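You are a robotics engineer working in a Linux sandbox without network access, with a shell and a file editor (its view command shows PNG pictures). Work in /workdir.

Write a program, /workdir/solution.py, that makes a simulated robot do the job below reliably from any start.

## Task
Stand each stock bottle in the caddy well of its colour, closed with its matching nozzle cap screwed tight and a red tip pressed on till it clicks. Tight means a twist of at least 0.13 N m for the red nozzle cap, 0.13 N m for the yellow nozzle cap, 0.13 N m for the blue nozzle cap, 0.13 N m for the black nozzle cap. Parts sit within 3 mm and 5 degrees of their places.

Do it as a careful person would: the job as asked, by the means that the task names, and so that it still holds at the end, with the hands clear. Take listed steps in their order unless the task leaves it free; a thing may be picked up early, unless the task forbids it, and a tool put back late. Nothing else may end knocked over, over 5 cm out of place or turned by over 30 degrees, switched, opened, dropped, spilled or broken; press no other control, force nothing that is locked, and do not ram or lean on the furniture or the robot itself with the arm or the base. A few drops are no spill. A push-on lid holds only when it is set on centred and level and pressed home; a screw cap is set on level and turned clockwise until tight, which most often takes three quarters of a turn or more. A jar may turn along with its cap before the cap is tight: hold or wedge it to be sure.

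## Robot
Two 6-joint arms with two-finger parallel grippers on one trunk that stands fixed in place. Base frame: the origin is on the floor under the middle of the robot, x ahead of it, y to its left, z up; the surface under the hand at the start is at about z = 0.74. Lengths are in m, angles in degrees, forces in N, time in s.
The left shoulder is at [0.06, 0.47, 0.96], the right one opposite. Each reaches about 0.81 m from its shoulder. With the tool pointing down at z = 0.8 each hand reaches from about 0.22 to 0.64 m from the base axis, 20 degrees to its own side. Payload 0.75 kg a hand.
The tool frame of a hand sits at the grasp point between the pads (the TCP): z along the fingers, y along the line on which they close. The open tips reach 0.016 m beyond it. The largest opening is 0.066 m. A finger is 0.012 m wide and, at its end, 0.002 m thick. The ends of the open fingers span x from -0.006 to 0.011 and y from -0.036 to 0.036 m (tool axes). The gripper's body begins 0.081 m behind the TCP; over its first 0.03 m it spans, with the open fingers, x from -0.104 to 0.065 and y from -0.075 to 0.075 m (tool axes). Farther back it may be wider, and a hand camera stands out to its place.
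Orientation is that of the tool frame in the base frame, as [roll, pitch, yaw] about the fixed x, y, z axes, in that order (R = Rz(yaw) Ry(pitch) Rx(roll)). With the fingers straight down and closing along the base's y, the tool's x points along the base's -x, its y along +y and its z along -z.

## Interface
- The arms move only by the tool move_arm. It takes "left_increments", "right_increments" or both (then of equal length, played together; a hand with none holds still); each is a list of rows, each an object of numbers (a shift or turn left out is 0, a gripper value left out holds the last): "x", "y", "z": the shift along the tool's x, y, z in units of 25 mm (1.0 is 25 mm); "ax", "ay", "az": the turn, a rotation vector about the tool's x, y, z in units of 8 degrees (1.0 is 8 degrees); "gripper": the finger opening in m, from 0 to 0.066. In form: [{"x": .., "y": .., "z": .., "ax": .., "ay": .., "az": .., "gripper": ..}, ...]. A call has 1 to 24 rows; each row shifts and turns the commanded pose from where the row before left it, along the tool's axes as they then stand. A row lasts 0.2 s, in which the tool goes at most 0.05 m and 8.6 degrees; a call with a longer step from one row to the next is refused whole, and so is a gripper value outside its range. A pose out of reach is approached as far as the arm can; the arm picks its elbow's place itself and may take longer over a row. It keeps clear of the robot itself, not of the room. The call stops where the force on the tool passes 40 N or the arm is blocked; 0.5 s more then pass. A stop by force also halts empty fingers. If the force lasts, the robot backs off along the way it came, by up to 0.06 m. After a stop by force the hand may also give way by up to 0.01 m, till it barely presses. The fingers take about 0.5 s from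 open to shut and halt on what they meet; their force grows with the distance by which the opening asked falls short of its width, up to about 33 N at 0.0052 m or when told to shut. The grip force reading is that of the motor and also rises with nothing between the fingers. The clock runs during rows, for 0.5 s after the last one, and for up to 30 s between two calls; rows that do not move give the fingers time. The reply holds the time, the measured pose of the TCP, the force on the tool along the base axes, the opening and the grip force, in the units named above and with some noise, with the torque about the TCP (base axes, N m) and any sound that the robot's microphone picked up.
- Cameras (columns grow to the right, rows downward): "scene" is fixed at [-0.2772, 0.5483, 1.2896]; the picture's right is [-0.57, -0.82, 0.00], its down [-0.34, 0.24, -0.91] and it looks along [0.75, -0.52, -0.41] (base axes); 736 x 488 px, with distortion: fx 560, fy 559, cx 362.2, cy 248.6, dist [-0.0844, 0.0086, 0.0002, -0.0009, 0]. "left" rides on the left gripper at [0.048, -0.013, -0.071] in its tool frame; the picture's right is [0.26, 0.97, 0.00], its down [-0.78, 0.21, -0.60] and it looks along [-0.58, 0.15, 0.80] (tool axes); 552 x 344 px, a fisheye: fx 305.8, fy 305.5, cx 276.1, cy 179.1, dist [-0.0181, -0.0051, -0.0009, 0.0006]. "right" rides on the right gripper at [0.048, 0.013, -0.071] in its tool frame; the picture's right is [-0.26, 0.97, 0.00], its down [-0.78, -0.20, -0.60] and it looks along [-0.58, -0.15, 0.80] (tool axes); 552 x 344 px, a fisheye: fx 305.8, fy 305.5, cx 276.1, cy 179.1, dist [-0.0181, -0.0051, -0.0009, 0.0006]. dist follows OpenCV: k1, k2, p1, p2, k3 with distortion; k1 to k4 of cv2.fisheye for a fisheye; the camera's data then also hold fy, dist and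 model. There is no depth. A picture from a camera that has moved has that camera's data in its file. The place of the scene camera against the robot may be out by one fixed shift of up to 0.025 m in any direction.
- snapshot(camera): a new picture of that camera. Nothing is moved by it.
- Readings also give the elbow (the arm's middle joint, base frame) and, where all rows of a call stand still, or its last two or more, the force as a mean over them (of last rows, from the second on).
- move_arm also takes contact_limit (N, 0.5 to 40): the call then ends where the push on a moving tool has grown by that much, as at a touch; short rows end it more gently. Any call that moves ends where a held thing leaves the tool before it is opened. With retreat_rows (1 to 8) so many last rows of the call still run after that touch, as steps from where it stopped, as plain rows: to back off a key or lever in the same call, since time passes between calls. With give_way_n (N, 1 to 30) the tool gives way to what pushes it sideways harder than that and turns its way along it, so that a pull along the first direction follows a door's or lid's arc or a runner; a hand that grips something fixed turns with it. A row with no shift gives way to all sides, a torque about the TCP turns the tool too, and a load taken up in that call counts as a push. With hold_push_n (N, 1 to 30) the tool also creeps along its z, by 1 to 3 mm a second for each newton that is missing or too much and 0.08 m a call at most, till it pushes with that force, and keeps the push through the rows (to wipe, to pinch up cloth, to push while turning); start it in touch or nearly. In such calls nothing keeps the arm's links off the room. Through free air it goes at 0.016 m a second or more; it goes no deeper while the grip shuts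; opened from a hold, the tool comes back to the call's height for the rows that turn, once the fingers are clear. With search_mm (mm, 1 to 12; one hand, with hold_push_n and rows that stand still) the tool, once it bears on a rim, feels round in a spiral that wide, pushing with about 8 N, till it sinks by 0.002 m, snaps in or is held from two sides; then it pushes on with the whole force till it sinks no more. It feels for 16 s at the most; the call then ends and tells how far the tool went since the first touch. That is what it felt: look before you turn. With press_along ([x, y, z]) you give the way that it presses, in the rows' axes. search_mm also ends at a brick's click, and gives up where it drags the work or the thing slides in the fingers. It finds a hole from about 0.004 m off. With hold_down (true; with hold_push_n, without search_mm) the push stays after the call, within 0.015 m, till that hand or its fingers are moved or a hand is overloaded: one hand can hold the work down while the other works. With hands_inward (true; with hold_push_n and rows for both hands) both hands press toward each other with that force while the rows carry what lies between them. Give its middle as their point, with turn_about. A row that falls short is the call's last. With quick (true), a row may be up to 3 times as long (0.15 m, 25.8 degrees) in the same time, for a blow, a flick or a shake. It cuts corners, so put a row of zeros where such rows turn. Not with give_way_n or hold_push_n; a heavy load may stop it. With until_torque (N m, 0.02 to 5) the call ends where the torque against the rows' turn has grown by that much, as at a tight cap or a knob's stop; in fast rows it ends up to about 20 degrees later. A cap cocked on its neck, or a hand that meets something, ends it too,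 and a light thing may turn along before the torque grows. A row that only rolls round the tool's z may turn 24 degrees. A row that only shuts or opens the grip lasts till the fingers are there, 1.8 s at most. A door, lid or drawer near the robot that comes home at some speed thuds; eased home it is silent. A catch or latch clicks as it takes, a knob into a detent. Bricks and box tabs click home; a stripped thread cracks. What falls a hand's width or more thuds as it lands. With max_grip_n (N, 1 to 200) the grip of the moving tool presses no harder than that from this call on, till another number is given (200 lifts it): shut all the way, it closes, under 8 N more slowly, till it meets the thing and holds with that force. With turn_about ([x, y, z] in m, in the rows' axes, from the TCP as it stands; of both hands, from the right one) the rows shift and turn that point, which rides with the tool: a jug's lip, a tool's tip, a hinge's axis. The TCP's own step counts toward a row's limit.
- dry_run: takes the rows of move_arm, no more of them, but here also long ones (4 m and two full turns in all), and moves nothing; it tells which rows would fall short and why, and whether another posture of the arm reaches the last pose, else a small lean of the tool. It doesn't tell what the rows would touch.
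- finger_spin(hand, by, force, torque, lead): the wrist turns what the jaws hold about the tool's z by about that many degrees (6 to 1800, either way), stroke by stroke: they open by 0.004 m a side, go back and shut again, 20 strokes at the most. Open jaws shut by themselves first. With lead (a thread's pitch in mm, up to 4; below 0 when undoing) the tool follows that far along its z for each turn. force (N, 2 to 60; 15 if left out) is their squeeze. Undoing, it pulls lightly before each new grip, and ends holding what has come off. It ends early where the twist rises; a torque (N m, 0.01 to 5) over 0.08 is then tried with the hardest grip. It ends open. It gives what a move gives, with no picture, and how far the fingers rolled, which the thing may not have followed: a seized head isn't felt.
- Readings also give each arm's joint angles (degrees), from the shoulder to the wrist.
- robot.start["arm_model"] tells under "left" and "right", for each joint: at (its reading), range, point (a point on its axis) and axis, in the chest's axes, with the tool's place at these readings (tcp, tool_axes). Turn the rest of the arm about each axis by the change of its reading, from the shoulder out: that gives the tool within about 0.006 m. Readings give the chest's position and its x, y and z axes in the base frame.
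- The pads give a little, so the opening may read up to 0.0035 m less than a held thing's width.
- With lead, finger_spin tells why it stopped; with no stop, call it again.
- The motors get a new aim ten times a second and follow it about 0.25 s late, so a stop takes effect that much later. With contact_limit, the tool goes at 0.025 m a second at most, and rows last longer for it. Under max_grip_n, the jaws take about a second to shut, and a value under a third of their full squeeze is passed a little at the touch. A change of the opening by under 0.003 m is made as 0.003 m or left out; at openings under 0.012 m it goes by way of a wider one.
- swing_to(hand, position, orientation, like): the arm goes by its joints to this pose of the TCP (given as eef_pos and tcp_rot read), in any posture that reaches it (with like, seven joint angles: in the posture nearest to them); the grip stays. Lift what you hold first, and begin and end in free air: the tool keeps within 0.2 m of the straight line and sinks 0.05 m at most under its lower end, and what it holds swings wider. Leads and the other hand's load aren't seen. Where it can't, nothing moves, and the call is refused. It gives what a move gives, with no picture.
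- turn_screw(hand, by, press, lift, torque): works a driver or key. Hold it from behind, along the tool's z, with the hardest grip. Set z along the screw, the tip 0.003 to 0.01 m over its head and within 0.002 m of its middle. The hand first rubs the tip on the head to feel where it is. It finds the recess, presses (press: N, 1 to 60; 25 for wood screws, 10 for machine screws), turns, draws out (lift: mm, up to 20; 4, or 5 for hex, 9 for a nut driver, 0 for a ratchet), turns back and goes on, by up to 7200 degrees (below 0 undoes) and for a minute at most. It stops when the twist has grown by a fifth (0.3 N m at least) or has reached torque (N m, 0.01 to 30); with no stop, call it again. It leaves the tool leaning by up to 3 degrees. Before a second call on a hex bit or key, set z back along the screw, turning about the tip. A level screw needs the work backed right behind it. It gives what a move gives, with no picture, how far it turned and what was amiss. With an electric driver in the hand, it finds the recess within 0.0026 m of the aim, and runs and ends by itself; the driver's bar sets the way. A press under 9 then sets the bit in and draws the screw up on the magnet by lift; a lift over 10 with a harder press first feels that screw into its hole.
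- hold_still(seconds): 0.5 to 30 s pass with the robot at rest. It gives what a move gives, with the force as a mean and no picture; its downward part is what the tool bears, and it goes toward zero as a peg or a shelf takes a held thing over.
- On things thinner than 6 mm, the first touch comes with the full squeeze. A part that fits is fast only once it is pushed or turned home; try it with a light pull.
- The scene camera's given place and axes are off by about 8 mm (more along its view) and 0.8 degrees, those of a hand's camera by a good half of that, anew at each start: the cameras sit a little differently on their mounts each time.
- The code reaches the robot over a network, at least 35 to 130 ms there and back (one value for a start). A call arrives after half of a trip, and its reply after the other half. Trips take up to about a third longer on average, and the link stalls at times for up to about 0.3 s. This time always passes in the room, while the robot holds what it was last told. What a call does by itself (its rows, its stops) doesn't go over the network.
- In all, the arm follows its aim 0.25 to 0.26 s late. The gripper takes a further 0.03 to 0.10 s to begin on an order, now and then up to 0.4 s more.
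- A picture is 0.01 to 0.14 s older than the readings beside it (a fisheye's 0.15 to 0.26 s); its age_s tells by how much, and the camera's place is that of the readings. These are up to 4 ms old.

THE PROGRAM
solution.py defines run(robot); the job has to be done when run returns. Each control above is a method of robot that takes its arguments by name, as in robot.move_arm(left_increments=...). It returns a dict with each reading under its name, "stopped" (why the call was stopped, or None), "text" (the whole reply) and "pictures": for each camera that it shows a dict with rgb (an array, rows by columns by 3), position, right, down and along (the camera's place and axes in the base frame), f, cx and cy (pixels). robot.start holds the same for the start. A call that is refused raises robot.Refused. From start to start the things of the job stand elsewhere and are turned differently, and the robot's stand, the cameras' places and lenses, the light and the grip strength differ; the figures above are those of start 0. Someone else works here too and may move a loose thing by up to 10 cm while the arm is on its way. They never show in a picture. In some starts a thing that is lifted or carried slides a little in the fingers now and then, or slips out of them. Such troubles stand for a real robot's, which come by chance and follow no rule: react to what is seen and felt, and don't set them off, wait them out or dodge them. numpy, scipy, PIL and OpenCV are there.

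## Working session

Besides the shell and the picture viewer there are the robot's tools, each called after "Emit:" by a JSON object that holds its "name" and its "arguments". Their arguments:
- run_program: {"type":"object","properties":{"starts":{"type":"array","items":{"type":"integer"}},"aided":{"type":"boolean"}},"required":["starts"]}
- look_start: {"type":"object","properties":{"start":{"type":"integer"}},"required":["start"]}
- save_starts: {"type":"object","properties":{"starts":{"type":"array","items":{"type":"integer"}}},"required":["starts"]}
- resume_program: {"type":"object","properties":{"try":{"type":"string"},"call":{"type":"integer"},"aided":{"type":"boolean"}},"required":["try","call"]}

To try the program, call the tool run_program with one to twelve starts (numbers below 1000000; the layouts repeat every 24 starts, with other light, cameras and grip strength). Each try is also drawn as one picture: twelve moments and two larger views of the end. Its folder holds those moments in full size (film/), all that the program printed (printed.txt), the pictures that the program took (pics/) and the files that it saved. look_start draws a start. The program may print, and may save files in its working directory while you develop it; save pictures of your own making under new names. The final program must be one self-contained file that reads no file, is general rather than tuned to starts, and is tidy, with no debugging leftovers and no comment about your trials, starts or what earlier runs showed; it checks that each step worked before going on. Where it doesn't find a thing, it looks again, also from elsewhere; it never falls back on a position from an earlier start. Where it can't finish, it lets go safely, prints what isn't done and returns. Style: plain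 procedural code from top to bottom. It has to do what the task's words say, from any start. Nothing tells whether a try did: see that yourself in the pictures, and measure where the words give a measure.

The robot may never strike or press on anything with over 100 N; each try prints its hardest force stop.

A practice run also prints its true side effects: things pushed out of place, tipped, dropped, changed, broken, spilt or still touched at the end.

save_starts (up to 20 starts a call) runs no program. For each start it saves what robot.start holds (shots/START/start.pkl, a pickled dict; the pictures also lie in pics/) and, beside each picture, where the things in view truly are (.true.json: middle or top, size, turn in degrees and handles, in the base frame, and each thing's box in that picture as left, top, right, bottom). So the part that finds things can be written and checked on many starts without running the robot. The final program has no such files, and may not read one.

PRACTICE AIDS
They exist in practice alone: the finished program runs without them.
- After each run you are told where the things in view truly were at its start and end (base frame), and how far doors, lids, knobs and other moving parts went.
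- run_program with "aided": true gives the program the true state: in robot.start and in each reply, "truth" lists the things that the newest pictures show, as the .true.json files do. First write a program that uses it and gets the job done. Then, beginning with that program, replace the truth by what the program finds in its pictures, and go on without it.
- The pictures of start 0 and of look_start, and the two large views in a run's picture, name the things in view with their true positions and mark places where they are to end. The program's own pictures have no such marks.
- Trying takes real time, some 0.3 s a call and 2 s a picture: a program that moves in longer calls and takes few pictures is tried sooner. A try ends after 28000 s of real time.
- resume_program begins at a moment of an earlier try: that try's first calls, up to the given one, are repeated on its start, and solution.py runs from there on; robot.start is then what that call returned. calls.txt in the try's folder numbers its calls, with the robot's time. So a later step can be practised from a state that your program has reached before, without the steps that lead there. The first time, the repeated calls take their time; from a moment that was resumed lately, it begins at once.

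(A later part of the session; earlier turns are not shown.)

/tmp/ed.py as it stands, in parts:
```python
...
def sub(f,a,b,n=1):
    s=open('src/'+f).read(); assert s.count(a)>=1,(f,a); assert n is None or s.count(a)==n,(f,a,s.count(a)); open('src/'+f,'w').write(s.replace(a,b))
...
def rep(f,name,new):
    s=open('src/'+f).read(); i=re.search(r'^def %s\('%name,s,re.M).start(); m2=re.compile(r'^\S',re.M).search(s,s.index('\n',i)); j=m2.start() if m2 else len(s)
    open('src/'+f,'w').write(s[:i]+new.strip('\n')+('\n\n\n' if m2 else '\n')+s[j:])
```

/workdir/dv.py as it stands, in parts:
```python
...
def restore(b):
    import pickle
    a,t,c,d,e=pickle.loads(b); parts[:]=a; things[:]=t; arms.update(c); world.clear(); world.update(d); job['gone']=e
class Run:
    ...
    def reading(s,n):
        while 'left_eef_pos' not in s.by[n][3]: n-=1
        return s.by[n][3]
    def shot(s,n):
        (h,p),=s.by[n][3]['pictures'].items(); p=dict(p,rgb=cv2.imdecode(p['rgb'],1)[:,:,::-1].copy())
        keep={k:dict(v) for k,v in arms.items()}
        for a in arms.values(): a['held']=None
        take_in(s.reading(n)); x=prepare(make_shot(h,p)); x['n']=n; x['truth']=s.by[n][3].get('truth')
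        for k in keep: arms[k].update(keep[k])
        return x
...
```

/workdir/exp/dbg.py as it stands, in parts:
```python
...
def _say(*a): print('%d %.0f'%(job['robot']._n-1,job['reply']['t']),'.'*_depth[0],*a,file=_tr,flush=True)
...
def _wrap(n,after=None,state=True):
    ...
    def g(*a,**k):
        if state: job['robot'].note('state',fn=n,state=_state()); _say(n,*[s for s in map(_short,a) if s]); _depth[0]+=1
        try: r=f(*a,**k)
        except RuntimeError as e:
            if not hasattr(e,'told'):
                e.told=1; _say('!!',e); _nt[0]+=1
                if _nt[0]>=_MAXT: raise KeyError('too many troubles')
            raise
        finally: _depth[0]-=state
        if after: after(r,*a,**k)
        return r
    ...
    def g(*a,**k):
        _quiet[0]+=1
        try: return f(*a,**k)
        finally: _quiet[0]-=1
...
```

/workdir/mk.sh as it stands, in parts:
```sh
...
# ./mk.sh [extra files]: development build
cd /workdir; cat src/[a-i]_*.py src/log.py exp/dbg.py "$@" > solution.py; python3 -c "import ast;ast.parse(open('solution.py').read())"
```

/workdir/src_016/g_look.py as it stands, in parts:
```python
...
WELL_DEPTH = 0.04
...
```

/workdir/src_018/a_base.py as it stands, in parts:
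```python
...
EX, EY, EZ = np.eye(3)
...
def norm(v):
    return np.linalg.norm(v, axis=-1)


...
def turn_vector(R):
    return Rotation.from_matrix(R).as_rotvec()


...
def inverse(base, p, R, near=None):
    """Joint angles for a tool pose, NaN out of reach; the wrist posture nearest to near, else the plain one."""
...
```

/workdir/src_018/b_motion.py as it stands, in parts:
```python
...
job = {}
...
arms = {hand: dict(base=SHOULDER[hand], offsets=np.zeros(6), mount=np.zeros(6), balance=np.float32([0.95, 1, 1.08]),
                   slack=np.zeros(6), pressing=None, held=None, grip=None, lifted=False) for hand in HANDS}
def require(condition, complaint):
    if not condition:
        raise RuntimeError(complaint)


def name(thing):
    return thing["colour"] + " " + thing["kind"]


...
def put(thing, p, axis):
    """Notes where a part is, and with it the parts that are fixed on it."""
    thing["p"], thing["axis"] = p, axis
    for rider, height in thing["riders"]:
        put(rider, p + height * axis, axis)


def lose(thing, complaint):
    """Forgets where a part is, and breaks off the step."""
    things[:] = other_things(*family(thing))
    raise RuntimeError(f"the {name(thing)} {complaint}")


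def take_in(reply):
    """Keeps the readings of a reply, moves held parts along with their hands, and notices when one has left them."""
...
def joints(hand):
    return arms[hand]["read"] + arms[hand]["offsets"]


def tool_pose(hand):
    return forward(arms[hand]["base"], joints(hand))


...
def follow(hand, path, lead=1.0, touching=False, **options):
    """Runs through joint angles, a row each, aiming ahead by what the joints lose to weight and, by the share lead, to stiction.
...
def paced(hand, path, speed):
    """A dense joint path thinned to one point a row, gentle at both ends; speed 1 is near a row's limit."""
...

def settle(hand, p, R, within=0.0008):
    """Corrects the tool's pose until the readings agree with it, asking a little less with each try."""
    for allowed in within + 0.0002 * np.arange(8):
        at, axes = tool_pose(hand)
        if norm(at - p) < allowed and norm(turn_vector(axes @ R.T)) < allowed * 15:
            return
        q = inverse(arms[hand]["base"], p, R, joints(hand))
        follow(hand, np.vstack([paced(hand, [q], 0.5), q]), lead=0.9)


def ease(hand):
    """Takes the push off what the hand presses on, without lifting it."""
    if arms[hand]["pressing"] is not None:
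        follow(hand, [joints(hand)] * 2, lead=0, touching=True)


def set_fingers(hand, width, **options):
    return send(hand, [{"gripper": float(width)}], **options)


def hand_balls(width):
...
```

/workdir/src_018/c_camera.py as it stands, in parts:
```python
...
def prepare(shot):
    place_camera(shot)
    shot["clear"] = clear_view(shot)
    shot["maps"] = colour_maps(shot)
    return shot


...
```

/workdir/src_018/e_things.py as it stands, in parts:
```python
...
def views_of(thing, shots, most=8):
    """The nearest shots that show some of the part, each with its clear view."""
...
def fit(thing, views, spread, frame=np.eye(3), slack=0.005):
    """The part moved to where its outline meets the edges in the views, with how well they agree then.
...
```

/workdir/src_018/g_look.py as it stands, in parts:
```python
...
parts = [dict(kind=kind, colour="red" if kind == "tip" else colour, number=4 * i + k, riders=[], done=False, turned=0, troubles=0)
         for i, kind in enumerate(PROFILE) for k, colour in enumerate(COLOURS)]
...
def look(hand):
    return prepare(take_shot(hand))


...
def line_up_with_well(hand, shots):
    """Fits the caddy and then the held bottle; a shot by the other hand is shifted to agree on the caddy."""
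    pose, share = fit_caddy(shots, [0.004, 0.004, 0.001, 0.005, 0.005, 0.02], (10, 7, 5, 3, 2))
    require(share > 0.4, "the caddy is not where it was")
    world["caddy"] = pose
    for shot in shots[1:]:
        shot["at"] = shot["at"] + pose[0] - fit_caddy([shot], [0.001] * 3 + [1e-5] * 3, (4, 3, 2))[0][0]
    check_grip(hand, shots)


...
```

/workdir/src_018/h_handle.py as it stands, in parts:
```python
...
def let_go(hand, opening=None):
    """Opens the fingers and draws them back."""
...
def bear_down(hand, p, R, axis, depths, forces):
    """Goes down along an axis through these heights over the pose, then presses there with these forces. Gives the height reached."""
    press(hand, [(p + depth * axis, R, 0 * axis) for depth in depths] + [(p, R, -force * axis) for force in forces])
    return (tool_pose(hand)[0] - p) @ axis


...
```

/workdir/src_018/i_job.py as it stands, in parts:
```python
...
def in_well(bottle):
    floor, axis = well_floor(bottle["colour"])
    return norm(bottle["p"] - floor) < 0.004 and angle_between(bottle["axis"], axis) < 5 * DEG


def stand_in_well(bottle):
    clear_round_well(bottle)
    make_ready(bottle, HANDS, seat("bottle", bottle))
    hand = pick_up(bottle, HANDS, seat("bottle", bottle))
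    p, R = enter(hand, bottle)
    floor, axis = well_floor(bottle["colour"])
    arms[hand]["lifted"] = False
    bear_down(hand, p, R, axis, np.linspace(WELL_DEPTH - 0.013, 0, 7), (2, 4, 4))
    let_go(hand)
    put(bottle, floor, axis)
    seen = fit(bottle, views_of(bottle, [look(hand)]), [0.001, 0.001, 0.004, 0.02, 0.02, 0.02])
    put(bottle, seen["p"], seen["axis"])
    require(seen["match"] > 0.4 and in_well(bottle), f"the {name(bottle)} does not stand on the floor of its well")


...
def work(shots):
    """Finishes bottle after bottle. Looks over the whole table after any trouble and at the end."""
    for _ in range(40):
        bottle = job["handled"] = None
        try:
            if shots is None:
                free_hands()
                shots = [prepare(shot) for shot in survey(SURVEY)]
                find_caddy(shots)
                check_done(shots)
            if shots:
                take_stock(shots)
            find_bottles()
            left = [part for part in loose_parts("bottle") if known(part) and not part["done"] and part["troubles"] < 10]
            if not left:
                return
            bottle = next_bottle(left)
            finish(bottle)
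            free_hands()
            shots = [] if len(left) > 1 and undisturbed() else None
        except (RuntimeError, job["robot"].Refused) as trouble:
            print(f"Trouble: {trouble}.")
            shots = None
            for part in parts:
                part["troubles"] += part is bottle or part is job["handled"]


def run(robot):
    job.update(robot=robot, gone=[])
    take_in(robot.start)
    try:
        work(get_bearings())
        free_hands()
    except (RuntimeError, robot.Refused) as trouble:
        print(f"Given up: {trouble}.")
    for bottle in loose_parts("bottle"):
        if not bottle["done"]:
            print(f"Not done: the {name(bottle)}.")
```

View /workdir/v/a.png

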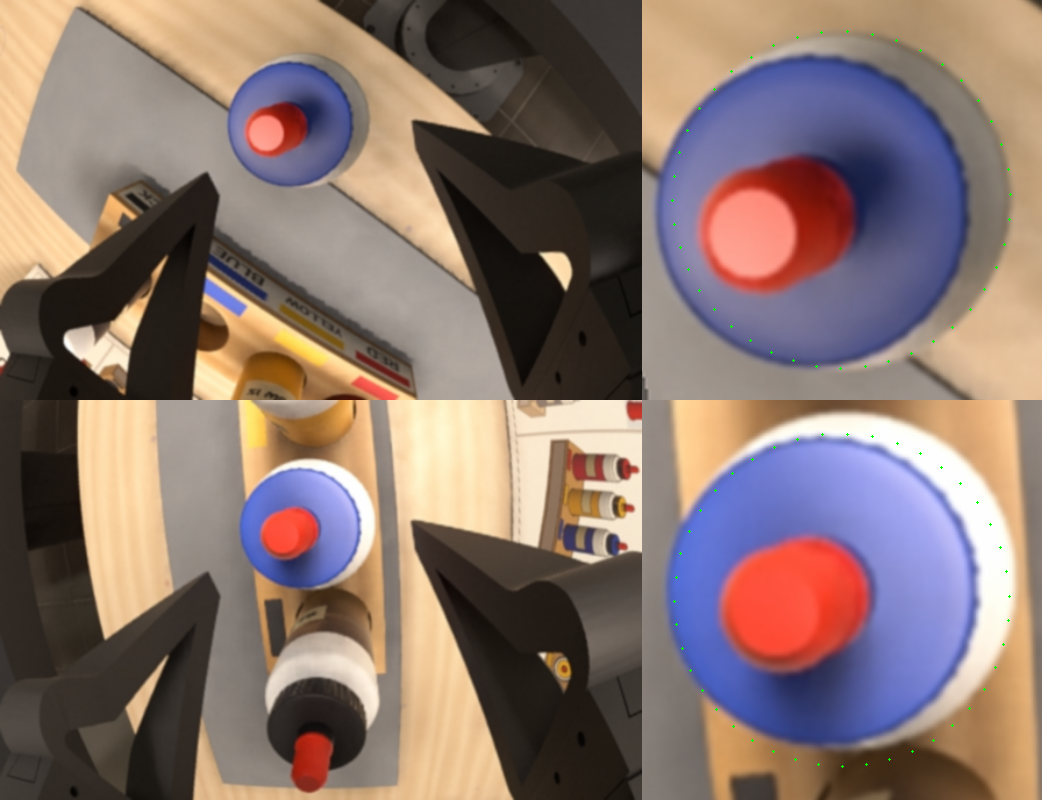

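```bash
cd /workdir; cat t29.py; sed -n 135,250p src/e_things.py; cat ed.py
```

```text
from dv import *
import re
np.set_printoptions(linewidth=220,suppress=True,precision=2)
run,st=int(sys.argv[1]),int(sys.argv[2]); r=Run(run,st); C={h:commanded(r,h) for h in HANDS}; k=0
for l in open('runs/%03d_start%d/trace.txt'%(run,st)):
    if 'UNSETTLED' in l:
        n=int(l.split()[0]); e=np.array(re.search(r'\[(.*?)\]',l).group(1).split(),float)/1000
        if norm(e)<.0027: continue
        h='left' if 'left_increments' in r.by[n][2] else 'right'
        goal=read_pose(r.by[n][3],h)[0]-e; print(l.strip()[:60],h,'stic',stiction(C[h][n][1])/DEG)
        for m in range(n-3,n+1):
            if m in C[h] and m-1 in C[h]: print('   ',m,len(r.by[m][2][h+'_increments']),'e',(read_pose(r.by[m][3],h)[0]-goal)*1000,'daim',(C[h][m][0]-C[h][m-1][0])/DEG,'dq',(C[h][m][1]-C[h][m-1][1])/DEG)
        k+=1
        if k>=int(sys.argv[3]): break
        return thing
    return dict(thing, p=centre - flat * BODY[kind] / 2, axis=flat)


def votes(maps, points):
    """How much the points look like the colour, over the shots that show them."""
    seen = sum(sample(image, project(shot, points)) for shot, image in maps)
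    return seen[..., 0] / (seen[..., 1] + 0.3)


def likely_poses(part, shots, centre, extent):
    """A few poses, well apart, in which the part would fill a patch of its colour and no more."""
    kind, radius, half, maps = part["kind"], RADIUS[part["kind"]], BODY[part["kind"]] / 2, []
    for shot in shots:
        clear = shot["clear"].copy()
        for corners in [caddy_corners()] + [hull_points(other) for other in other_things(part)]:
            blot(clear, shot, corners, 1)
        maps.append((shot, np.dstack([shot["maps"][part["colour"]] * clear, clear])))
    grid = np.stack(np.meshgrid(*[np.arange(c - e, c + e, 0.45 * radius) for c, e in zip(centre[:2], extent)], [0.0]), -1)[:, :, 0]
    grid[..., 2] = ground(grid)
    allowed = (beyond_edge("caddy", CADDY_HALF, grid) > 0.5 * radius) & (grid[..., 0] > world["board"][0][0] - 0.21)
    ring = ring_directions(6)
    inner = np.vstack([0.55 * radius * ring[k::2] + z * half * EZ for k, z in ((0, -0.75), (1, 0), (0, 0.75))])
    outer = np.vstack([1.7 * radius * ring[k::2] + z * half * EZ for k, z in ((0, -0.5), (1, 0.5))]
                      + [0.5 * radius * ring[::2] + z * (half + 0.7 * radius) * EZ for z in (-1, 1)])
    found = []
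    for tilt in {"bottle": (0, 50, 90), "cap": (0, 20, 90, 140), "tip": (0, 55, 93, 130)}[kind]:
        axes = np.sin(tilt * DEG) * ring_directions(16 if tilt else 1) + np.cos(tilt * DEG) * EZ
        places = grid + resting_height(kind, axes[0]) * EZ
        near = votes(maps, places)
        standing_out = (near - cv2.blur(near, (11, 11))) * allowed
        standing_out *= standing_out > 0.5 * cv2.dilate(standing_out, np.ones((7, 7)))
        places = places.reshape(-1, 3)[np.argsort(-standing_out.ravel())[:400]]
        turns = np.array([turn_onto(EZ, axis).T for axis in axes])
        fills, spills = (votes(maps, places[:, None, None] + points @ turns).mean(-1) for points in (inner, outer))
        scores = (fills - 0.9 * spills).ravel()
        for _ in range(3 if tilt else 6):
            best = scores.argmax()
            place, axis = places[best // len(axes)], axes[best % len(axes)]
            found.append((scores[best], dict(part, p=place - half * axis, axis=axis)))
            scores[np.repeat(norm(places - place) < (2 if tilt else 0.8) * radius, len(axes))] = -1
    top = max(score for score, _ in found)
    return [pose for score, pose in found if score > max(0.08, 0.5 * top)]


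def turned_round(thing):
    axis = thing["axis"] * [-1, -1, 1]
    return dict(thing, p=middle(thing) - axis * BODY[thing["kind"]] / 2, axis=axis)


def is_flat(thing):
    return abs(thing["axis"][2]) < 0.06 or thing["axis"][2] > 0.999


def refit(thing, shots):
    """The best fit of a part that rests at its place or, if it fits poorly there, a little beside it."""
    spread = [0.005, 0.005, 0.0003, 0.005, 0.005, 0.3] if is_flat(thing) else [0.004, 0.004, 0.001, 0.04, 0.04, 0.2]
    best = fit(thing, views_of(thing, shots), spread, slack=0.006)
    if best["shown"] > 15 and best["match"] < 0.75:
        for shift in np.vstack([0.007 * ring_directions(6), 0.015 * ring_directions(12)]):
            guess = dict(thing, p=thing["p"] + shift)
            seen = fit(guess, views_of(guess, shots), spread)
            if seen["evidence"] > best["evidence"] + 3 and seen["match"] > max(best["match"], 0.6):
                best = seen
    return best


def best_fit(thing, shots, slack):
    """The best of the fits for a part as guessed, on the other side of the board's edge and, if it lies, the other way round."""
    views, lying, flat = views_of(thing, shots), abs(thing["axis"][2]) < 0.7 and thing["kind"] != "cap", is_flat(thing)
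    spread = [0.01, 0.01, 0.0005, 0.01, 0.01, 0.3] if flat else [0.01, 0.01, 0.002, 0.1, 0.1, 0.3]
    fits = [fit(thing, views, spread, slack=slack)]
    if flat and abs(beyond_edge("board", BOARD_HALF, middle(fits[0]))) < RADIUS[thing["kind"]]:
        level = middle(thing)[2] - resting_height(thing["kind"], thing["axis"])
        step = (BOARD_Z - TABLE_Z) * np.sign(BOARD_Z + TABLE_Z - 2 * level)
        fits.append(fit(dict(fits[0], p=fits[0]["p"] + step * EZ), views, spread, slack=slack))
        fits = [max(fits, key=lambda entry: entry["evidence"])]
    if lying:
        fits.append(fit(turned_round(fits[0]) if flat else dict(fits[0], p=along_axis(fits[0], BODY[thing["kind"]]), axis=-fits[0]["axis"]),
                        views, spread, slack=0.003))
    best = max(fits, key=lambda entry: entry["evidence"])
    return rested(best) if flat else best


def well_floor(colour):
    p, R = world["caddy"]
    return p + R @ (WELLS[COLOURS.index(colour)] - WELL_DEPTH * EZ), R[:, 2]


def perches(part):
    """The places and axes off the ground that a part may have: in a well, on a neck or on a nozzle."""
    if part["kind"] == "bottle":
        return [well_floor(colour) for colour in COLOURS]
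    below, height = ("bottle", CAP_SET) if part["kind"] == "cap" else ("cap", TIP_HOME + 0.003)
    return [(along_axis(thing, height), thing["axis"]) for thing in things if thing["kind"] == below and thing["axis"][2] > 0.9 and not thing["riders"]]


def plausible(thing, least=0.6):
    """Seen from above a bottle shows little of its colour, so edges all along its outline make up for that."""
    return thing["agreement"] + max(thing["match"] - 0.7, 0) > least and thing["contrast"] > (0.08 if thing["match"] > 0.8 else 0.15)


def search(part, shots, centres, extent, least=0.6):
    """The part where the shots show it best within regions round these centres, or None."""
    poses = [pose for centre in centres for pose in likely_poses(part, shots, centre, extent)]
    poses += [dict(part, p=p, axis=axis) for p, axis in perches(part)]
    if "p" in part:
        poses.append(refit(part, shots))
    fits = [best_fit(pose, shots, 0.6 * RADIUS[part["kind"]]) for pose in poses]
    found = max((entry for entry in fits if plausible(entry, least)), key=lambda entry: entry["evidence"], default=None)
    return found and best_fit(found, shots, 0.002)
import re
def sub(f,a,b,n=1):
    s=open('src/'+f).read(); assert s.count(a)>=1,(f,a); assert n is None or s.count(a)==n,(f,a,s.count(a)); open('src/'+f,'w').write(s.replace(a,b))
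def cut(f,name):
    s=open('src/'+f).read(); m=re.search(r'^def %s\(.*?(?=^\S|\Z)'%name,s,re.S|re.M); assert m,name
    i=m.start(); m2=re.compile(r'^\S',re.M).search(s,s.index('\n',i)); j=m2.start() if m2 else len(s)
    open('src/'+f,'w').write((s[:i]+s[j:]).rstrip('\n')+'\n'); return s[i:j]
def rep(f,name,new):
    s=open('src/'+f).read(); i=re.search(r'^def %s\('%name,s,re.M).start(); m2=re.compile(r'^\S',re.M).search(s,s.index('\n',i)); j=m2.start() if m2 else len(s)
    open('src/'+f,'w').write(s[:i]+new.strip('\n')+('\n\n\n' if m2 else '\n')+s[j:])
```

```bash
cd /workdir; cat > p1.py <<'E'
from ed import *
rep('b_motion.py','settle','''
def settle(hand, p, R, within=0.0008):
    """Corrects the tool's pose until the readings agree with it, asking a little less with each try.

    Where the hand is blocked, it takes back the push that the vain tries have built up.
    """
    vain = []
    for allowed in within + 0.0002 * np.arange(8):
        at, axes = tool_pose(hand)
        if norm(at - p) < allowed and norm(turn_vector(axes @ R.T)) < allowed * 15:
            return
        q = inverse(arms[hand]["base"], p, R, joints(hand))
        follow(hand, np.vstack([paced(hand, [q], 0.5), q]), lead=0.9)
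        blocked = norm(at - p) > 0.002 and norm(tool_pose(hand)[0] - at) < 0.3 * norm(at - p)
        vain = vain + [q - joints(hand)] if blocked else []
        if len(vain) == 3:
            arms[hand]["pressing"] = joints(hand) + sum(vain)
            follow(hand, [joints(hand)] * 2, lead=0)
            return
''')
sub('g_look.py','require(share > 0.4, "the caddy','require(share > 0.6, "the caddy')
sub('i_job.py','''    bear_down(hand, p, R, axis, np.linspace(WELL_DEPTH - 0.013, 0, 7), (2, 4, 4))
    let_go(hand)
    put(bottle, floor, axis)
    seen = fit(bottle, views_of(bottle, [look(hand)]), [0.001, 0.001, 0.004, 0.02, 0.02, 0.02])
    put(bottle, seen["p"], seen["axis"])
    require(seen["match"] > 0.4 and in_well(bottle), f"the {name(bottle)} does not stand on the floor of its well")
''','''    height = bear_down(hand, p, R, axis, np.linspace(WELL_DEPTH - 0.013, 0, 7), (2, 4, 4))
    let_go(hand)
    put(bottle, floor, axis)
    seen = fit(bottle, views_of(bottle, [look(hand)]), [0.004, 0.004, 0.002, 0.01, 0.01, 0.01])
    require(height < 0.008 and (seen["match"] > 0.4 or seen["shown"] < 15), f"the {name(bottle)} does not stand on the floor of its well")
''')
sub('i_job.py','''        except (RuntimeError, job["robot"].Refused) as trouble:
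            print(f"Trouble''','''        except (RuntimeError, ValueError, job["robot"].Refused) as trouble:
            print(f"Trouble''')
sub('i_job.py','except (RuntimeError, robot.Refused) as trouble:','except (RuntimeError, ValueError, robot.Refused) as trouble:')
s=open('exp/dbg.py').read()
s=s.replace("""        except RuntimeError as e:
            if not hasattr(e,'told'):
                e.told=1; _say('!!',e);""","""        except (RuntimeError,ValueError) as e:
            if not hasattr(e,'told'):
                e.told=1; _say('!!',e,_tb.format_exc()[-900:] if isinstance(e,ValueError) else '');""").replace('_MAXT=6','_MAXT=8')
open('exp/dbg.py','w').write(s)
E
./py p1.py; grep -h 'bear (2, 4, 4)' runs/01[678]_*/trace.txt | sed 's/.*e \[//; s/\].*//' | awk '{printf "%s ",$3}'; echo; cat > t37.py <<'E'
from dv import *
for run,st in ((18,113),(18,106),(18,121),(18,115),(17,108),(17,116)):
    r=Run(run,st)
    for e in r.fits:
        if list(e[2]['spread'])==[0.001, 0.001, 0.004, 0.02, 0.02, 0.02]:
            restore(e[2]['state']); s=r.shot(e[0]); take_in(r.reading(e[0])); s=prepare(s); b=parts[e[2]['before']['number']]
            f=fit(b,views_of(b,[s]),[0.004,0.004,0.002,0.01,0.01,0.01]); u=dict(b,p=b['p']+.04*EZ); g=fit(u,views_of(u,[s]),[0.004,0.004,0.002,0.01,0.01,0.01])
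            print(st,e[0],'%.2f -> %.2f'%(e[2]['after']['match'],f['match']),f['shown'],np.round((f['p']-b['p'])*1000,1),'wrong height %.2f'%g['match'])
E
./py t37.py
```

```text
0.1 -0.9 3.2 0.5 0.3 0.8 0.2 1.8 2.2 1.2 1.1 1.4 0.9 2.1 3.1 0.3 -0.1 0.9 1.4 0.8 0.7 -0.1 1. 2. 0.9 3. 1.9 1.7 0.7 2.1 -0. 1.2 0.5 1.6 1.3 1.8 1.1 1.4 0.3 1.5 
113 229 0.92 -> 0.92 90 [-1.6 -0.3  0.1] wrong height 0.62
113 408 0.92 -> 0.93 93 [-0.7 -0.3  0.4] wrong height 0.65
113 590 0.87 -> 0.87 79 [ 0.  -0.4  1.4] wrong height 0.50
113 819 0.33 -> 0.42 33 [-3.8 -1.  -0. ] wrong height 0.34
106 220 0.90 -> 0.91 81 [ 0.2 -1.  -1. ] wrong height 0.50
106 400 0.76 -> 0.76 89 [-0.1 -1.2 -0.4] wrong height 0.32
106 568 0.86 -> 0.87 71 [ 2.3  1.3 -0.1] wrong height 0.73
106 892 0.90 -> 0.90 77 [-0.   0.4  0. ] wrong height 0.61
121 213 0.89 -> 0.87 87 [-2.3 -1.4  0.2] wrong height 0.63
121 457 0.90 -> 0.89 91 [-0.5 -1.   0.7] wrong height 0.52
121 640 0.89 -> 0.90 87 [-0.1 -2.3  0.4] wrong height 0.52
121 831 0.73 -> 0.64 90 [-1.8  0.3  0.6] wrong height 0.58
115 213 0.87 -> 0.87 82 [-0.5 -1.   0.4] wrong height 0.53
115 385 0.91 -> 0.89 80 [0.9 0.6 1.3] wrong height 0.60
115 627 0.90 -> 0.91 91 [ 0.5 -0.5  1. ] wrong height 0.61
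115 844 0.86 -> 0.86 66 [-2.4 -0.9  0.4] wrong height 0.55
108 219 0.92 -> 0.92 78 [-1.3 -0.9 -0.2] wrong height 0.57
108 434 0.91 -> 0.89 49 [-0.5  1.  -0.9] wrong height 0.44
108 764 0.90 -> 0.89 41 [ 2.1 -1.3  1.4] wrong height 0.60
108 1004 0.84 -> 0.78 27 [-0.9  0.3 -0.2] wrong height 0.34
116 233 0.92 -> 0.91 87 [0.4 0.4 1.1] wrong height 0.66
116 450 0.91 -> 0.90 62 [ 0.9 -0.7  1.2] wrong height 0.38
116 675 0.83 -> 0.89 84 [ 2.6 -0.7  0.5] wrong height 0.61
116 977 0.86 -> 0.86 30 [0.1 1.8 0.9] wrong height 0.41
```

```bash
cd /workdir; cat > p1.py <<'E'
from ed import *
sub('i_job.py','''    seen = fit(bottle, views_of(bottle, [look(hand)]), [0.004, 0.004, 0.002, 0.01, 0.01, 0.01])
    require(height < 0.008 and (seen["match"] > 0.4 or seen["shown"] < 15), f"the {name(bottle)} does not stand on the floor of its well")
''','''    if height > 0.008:
        lose(bottle, "does not reach the floor of its well")
''')
E
./py p1.py; ./mk.sh; rm -rf src_019; cp -r src src_019
```

```text
(no output)
```

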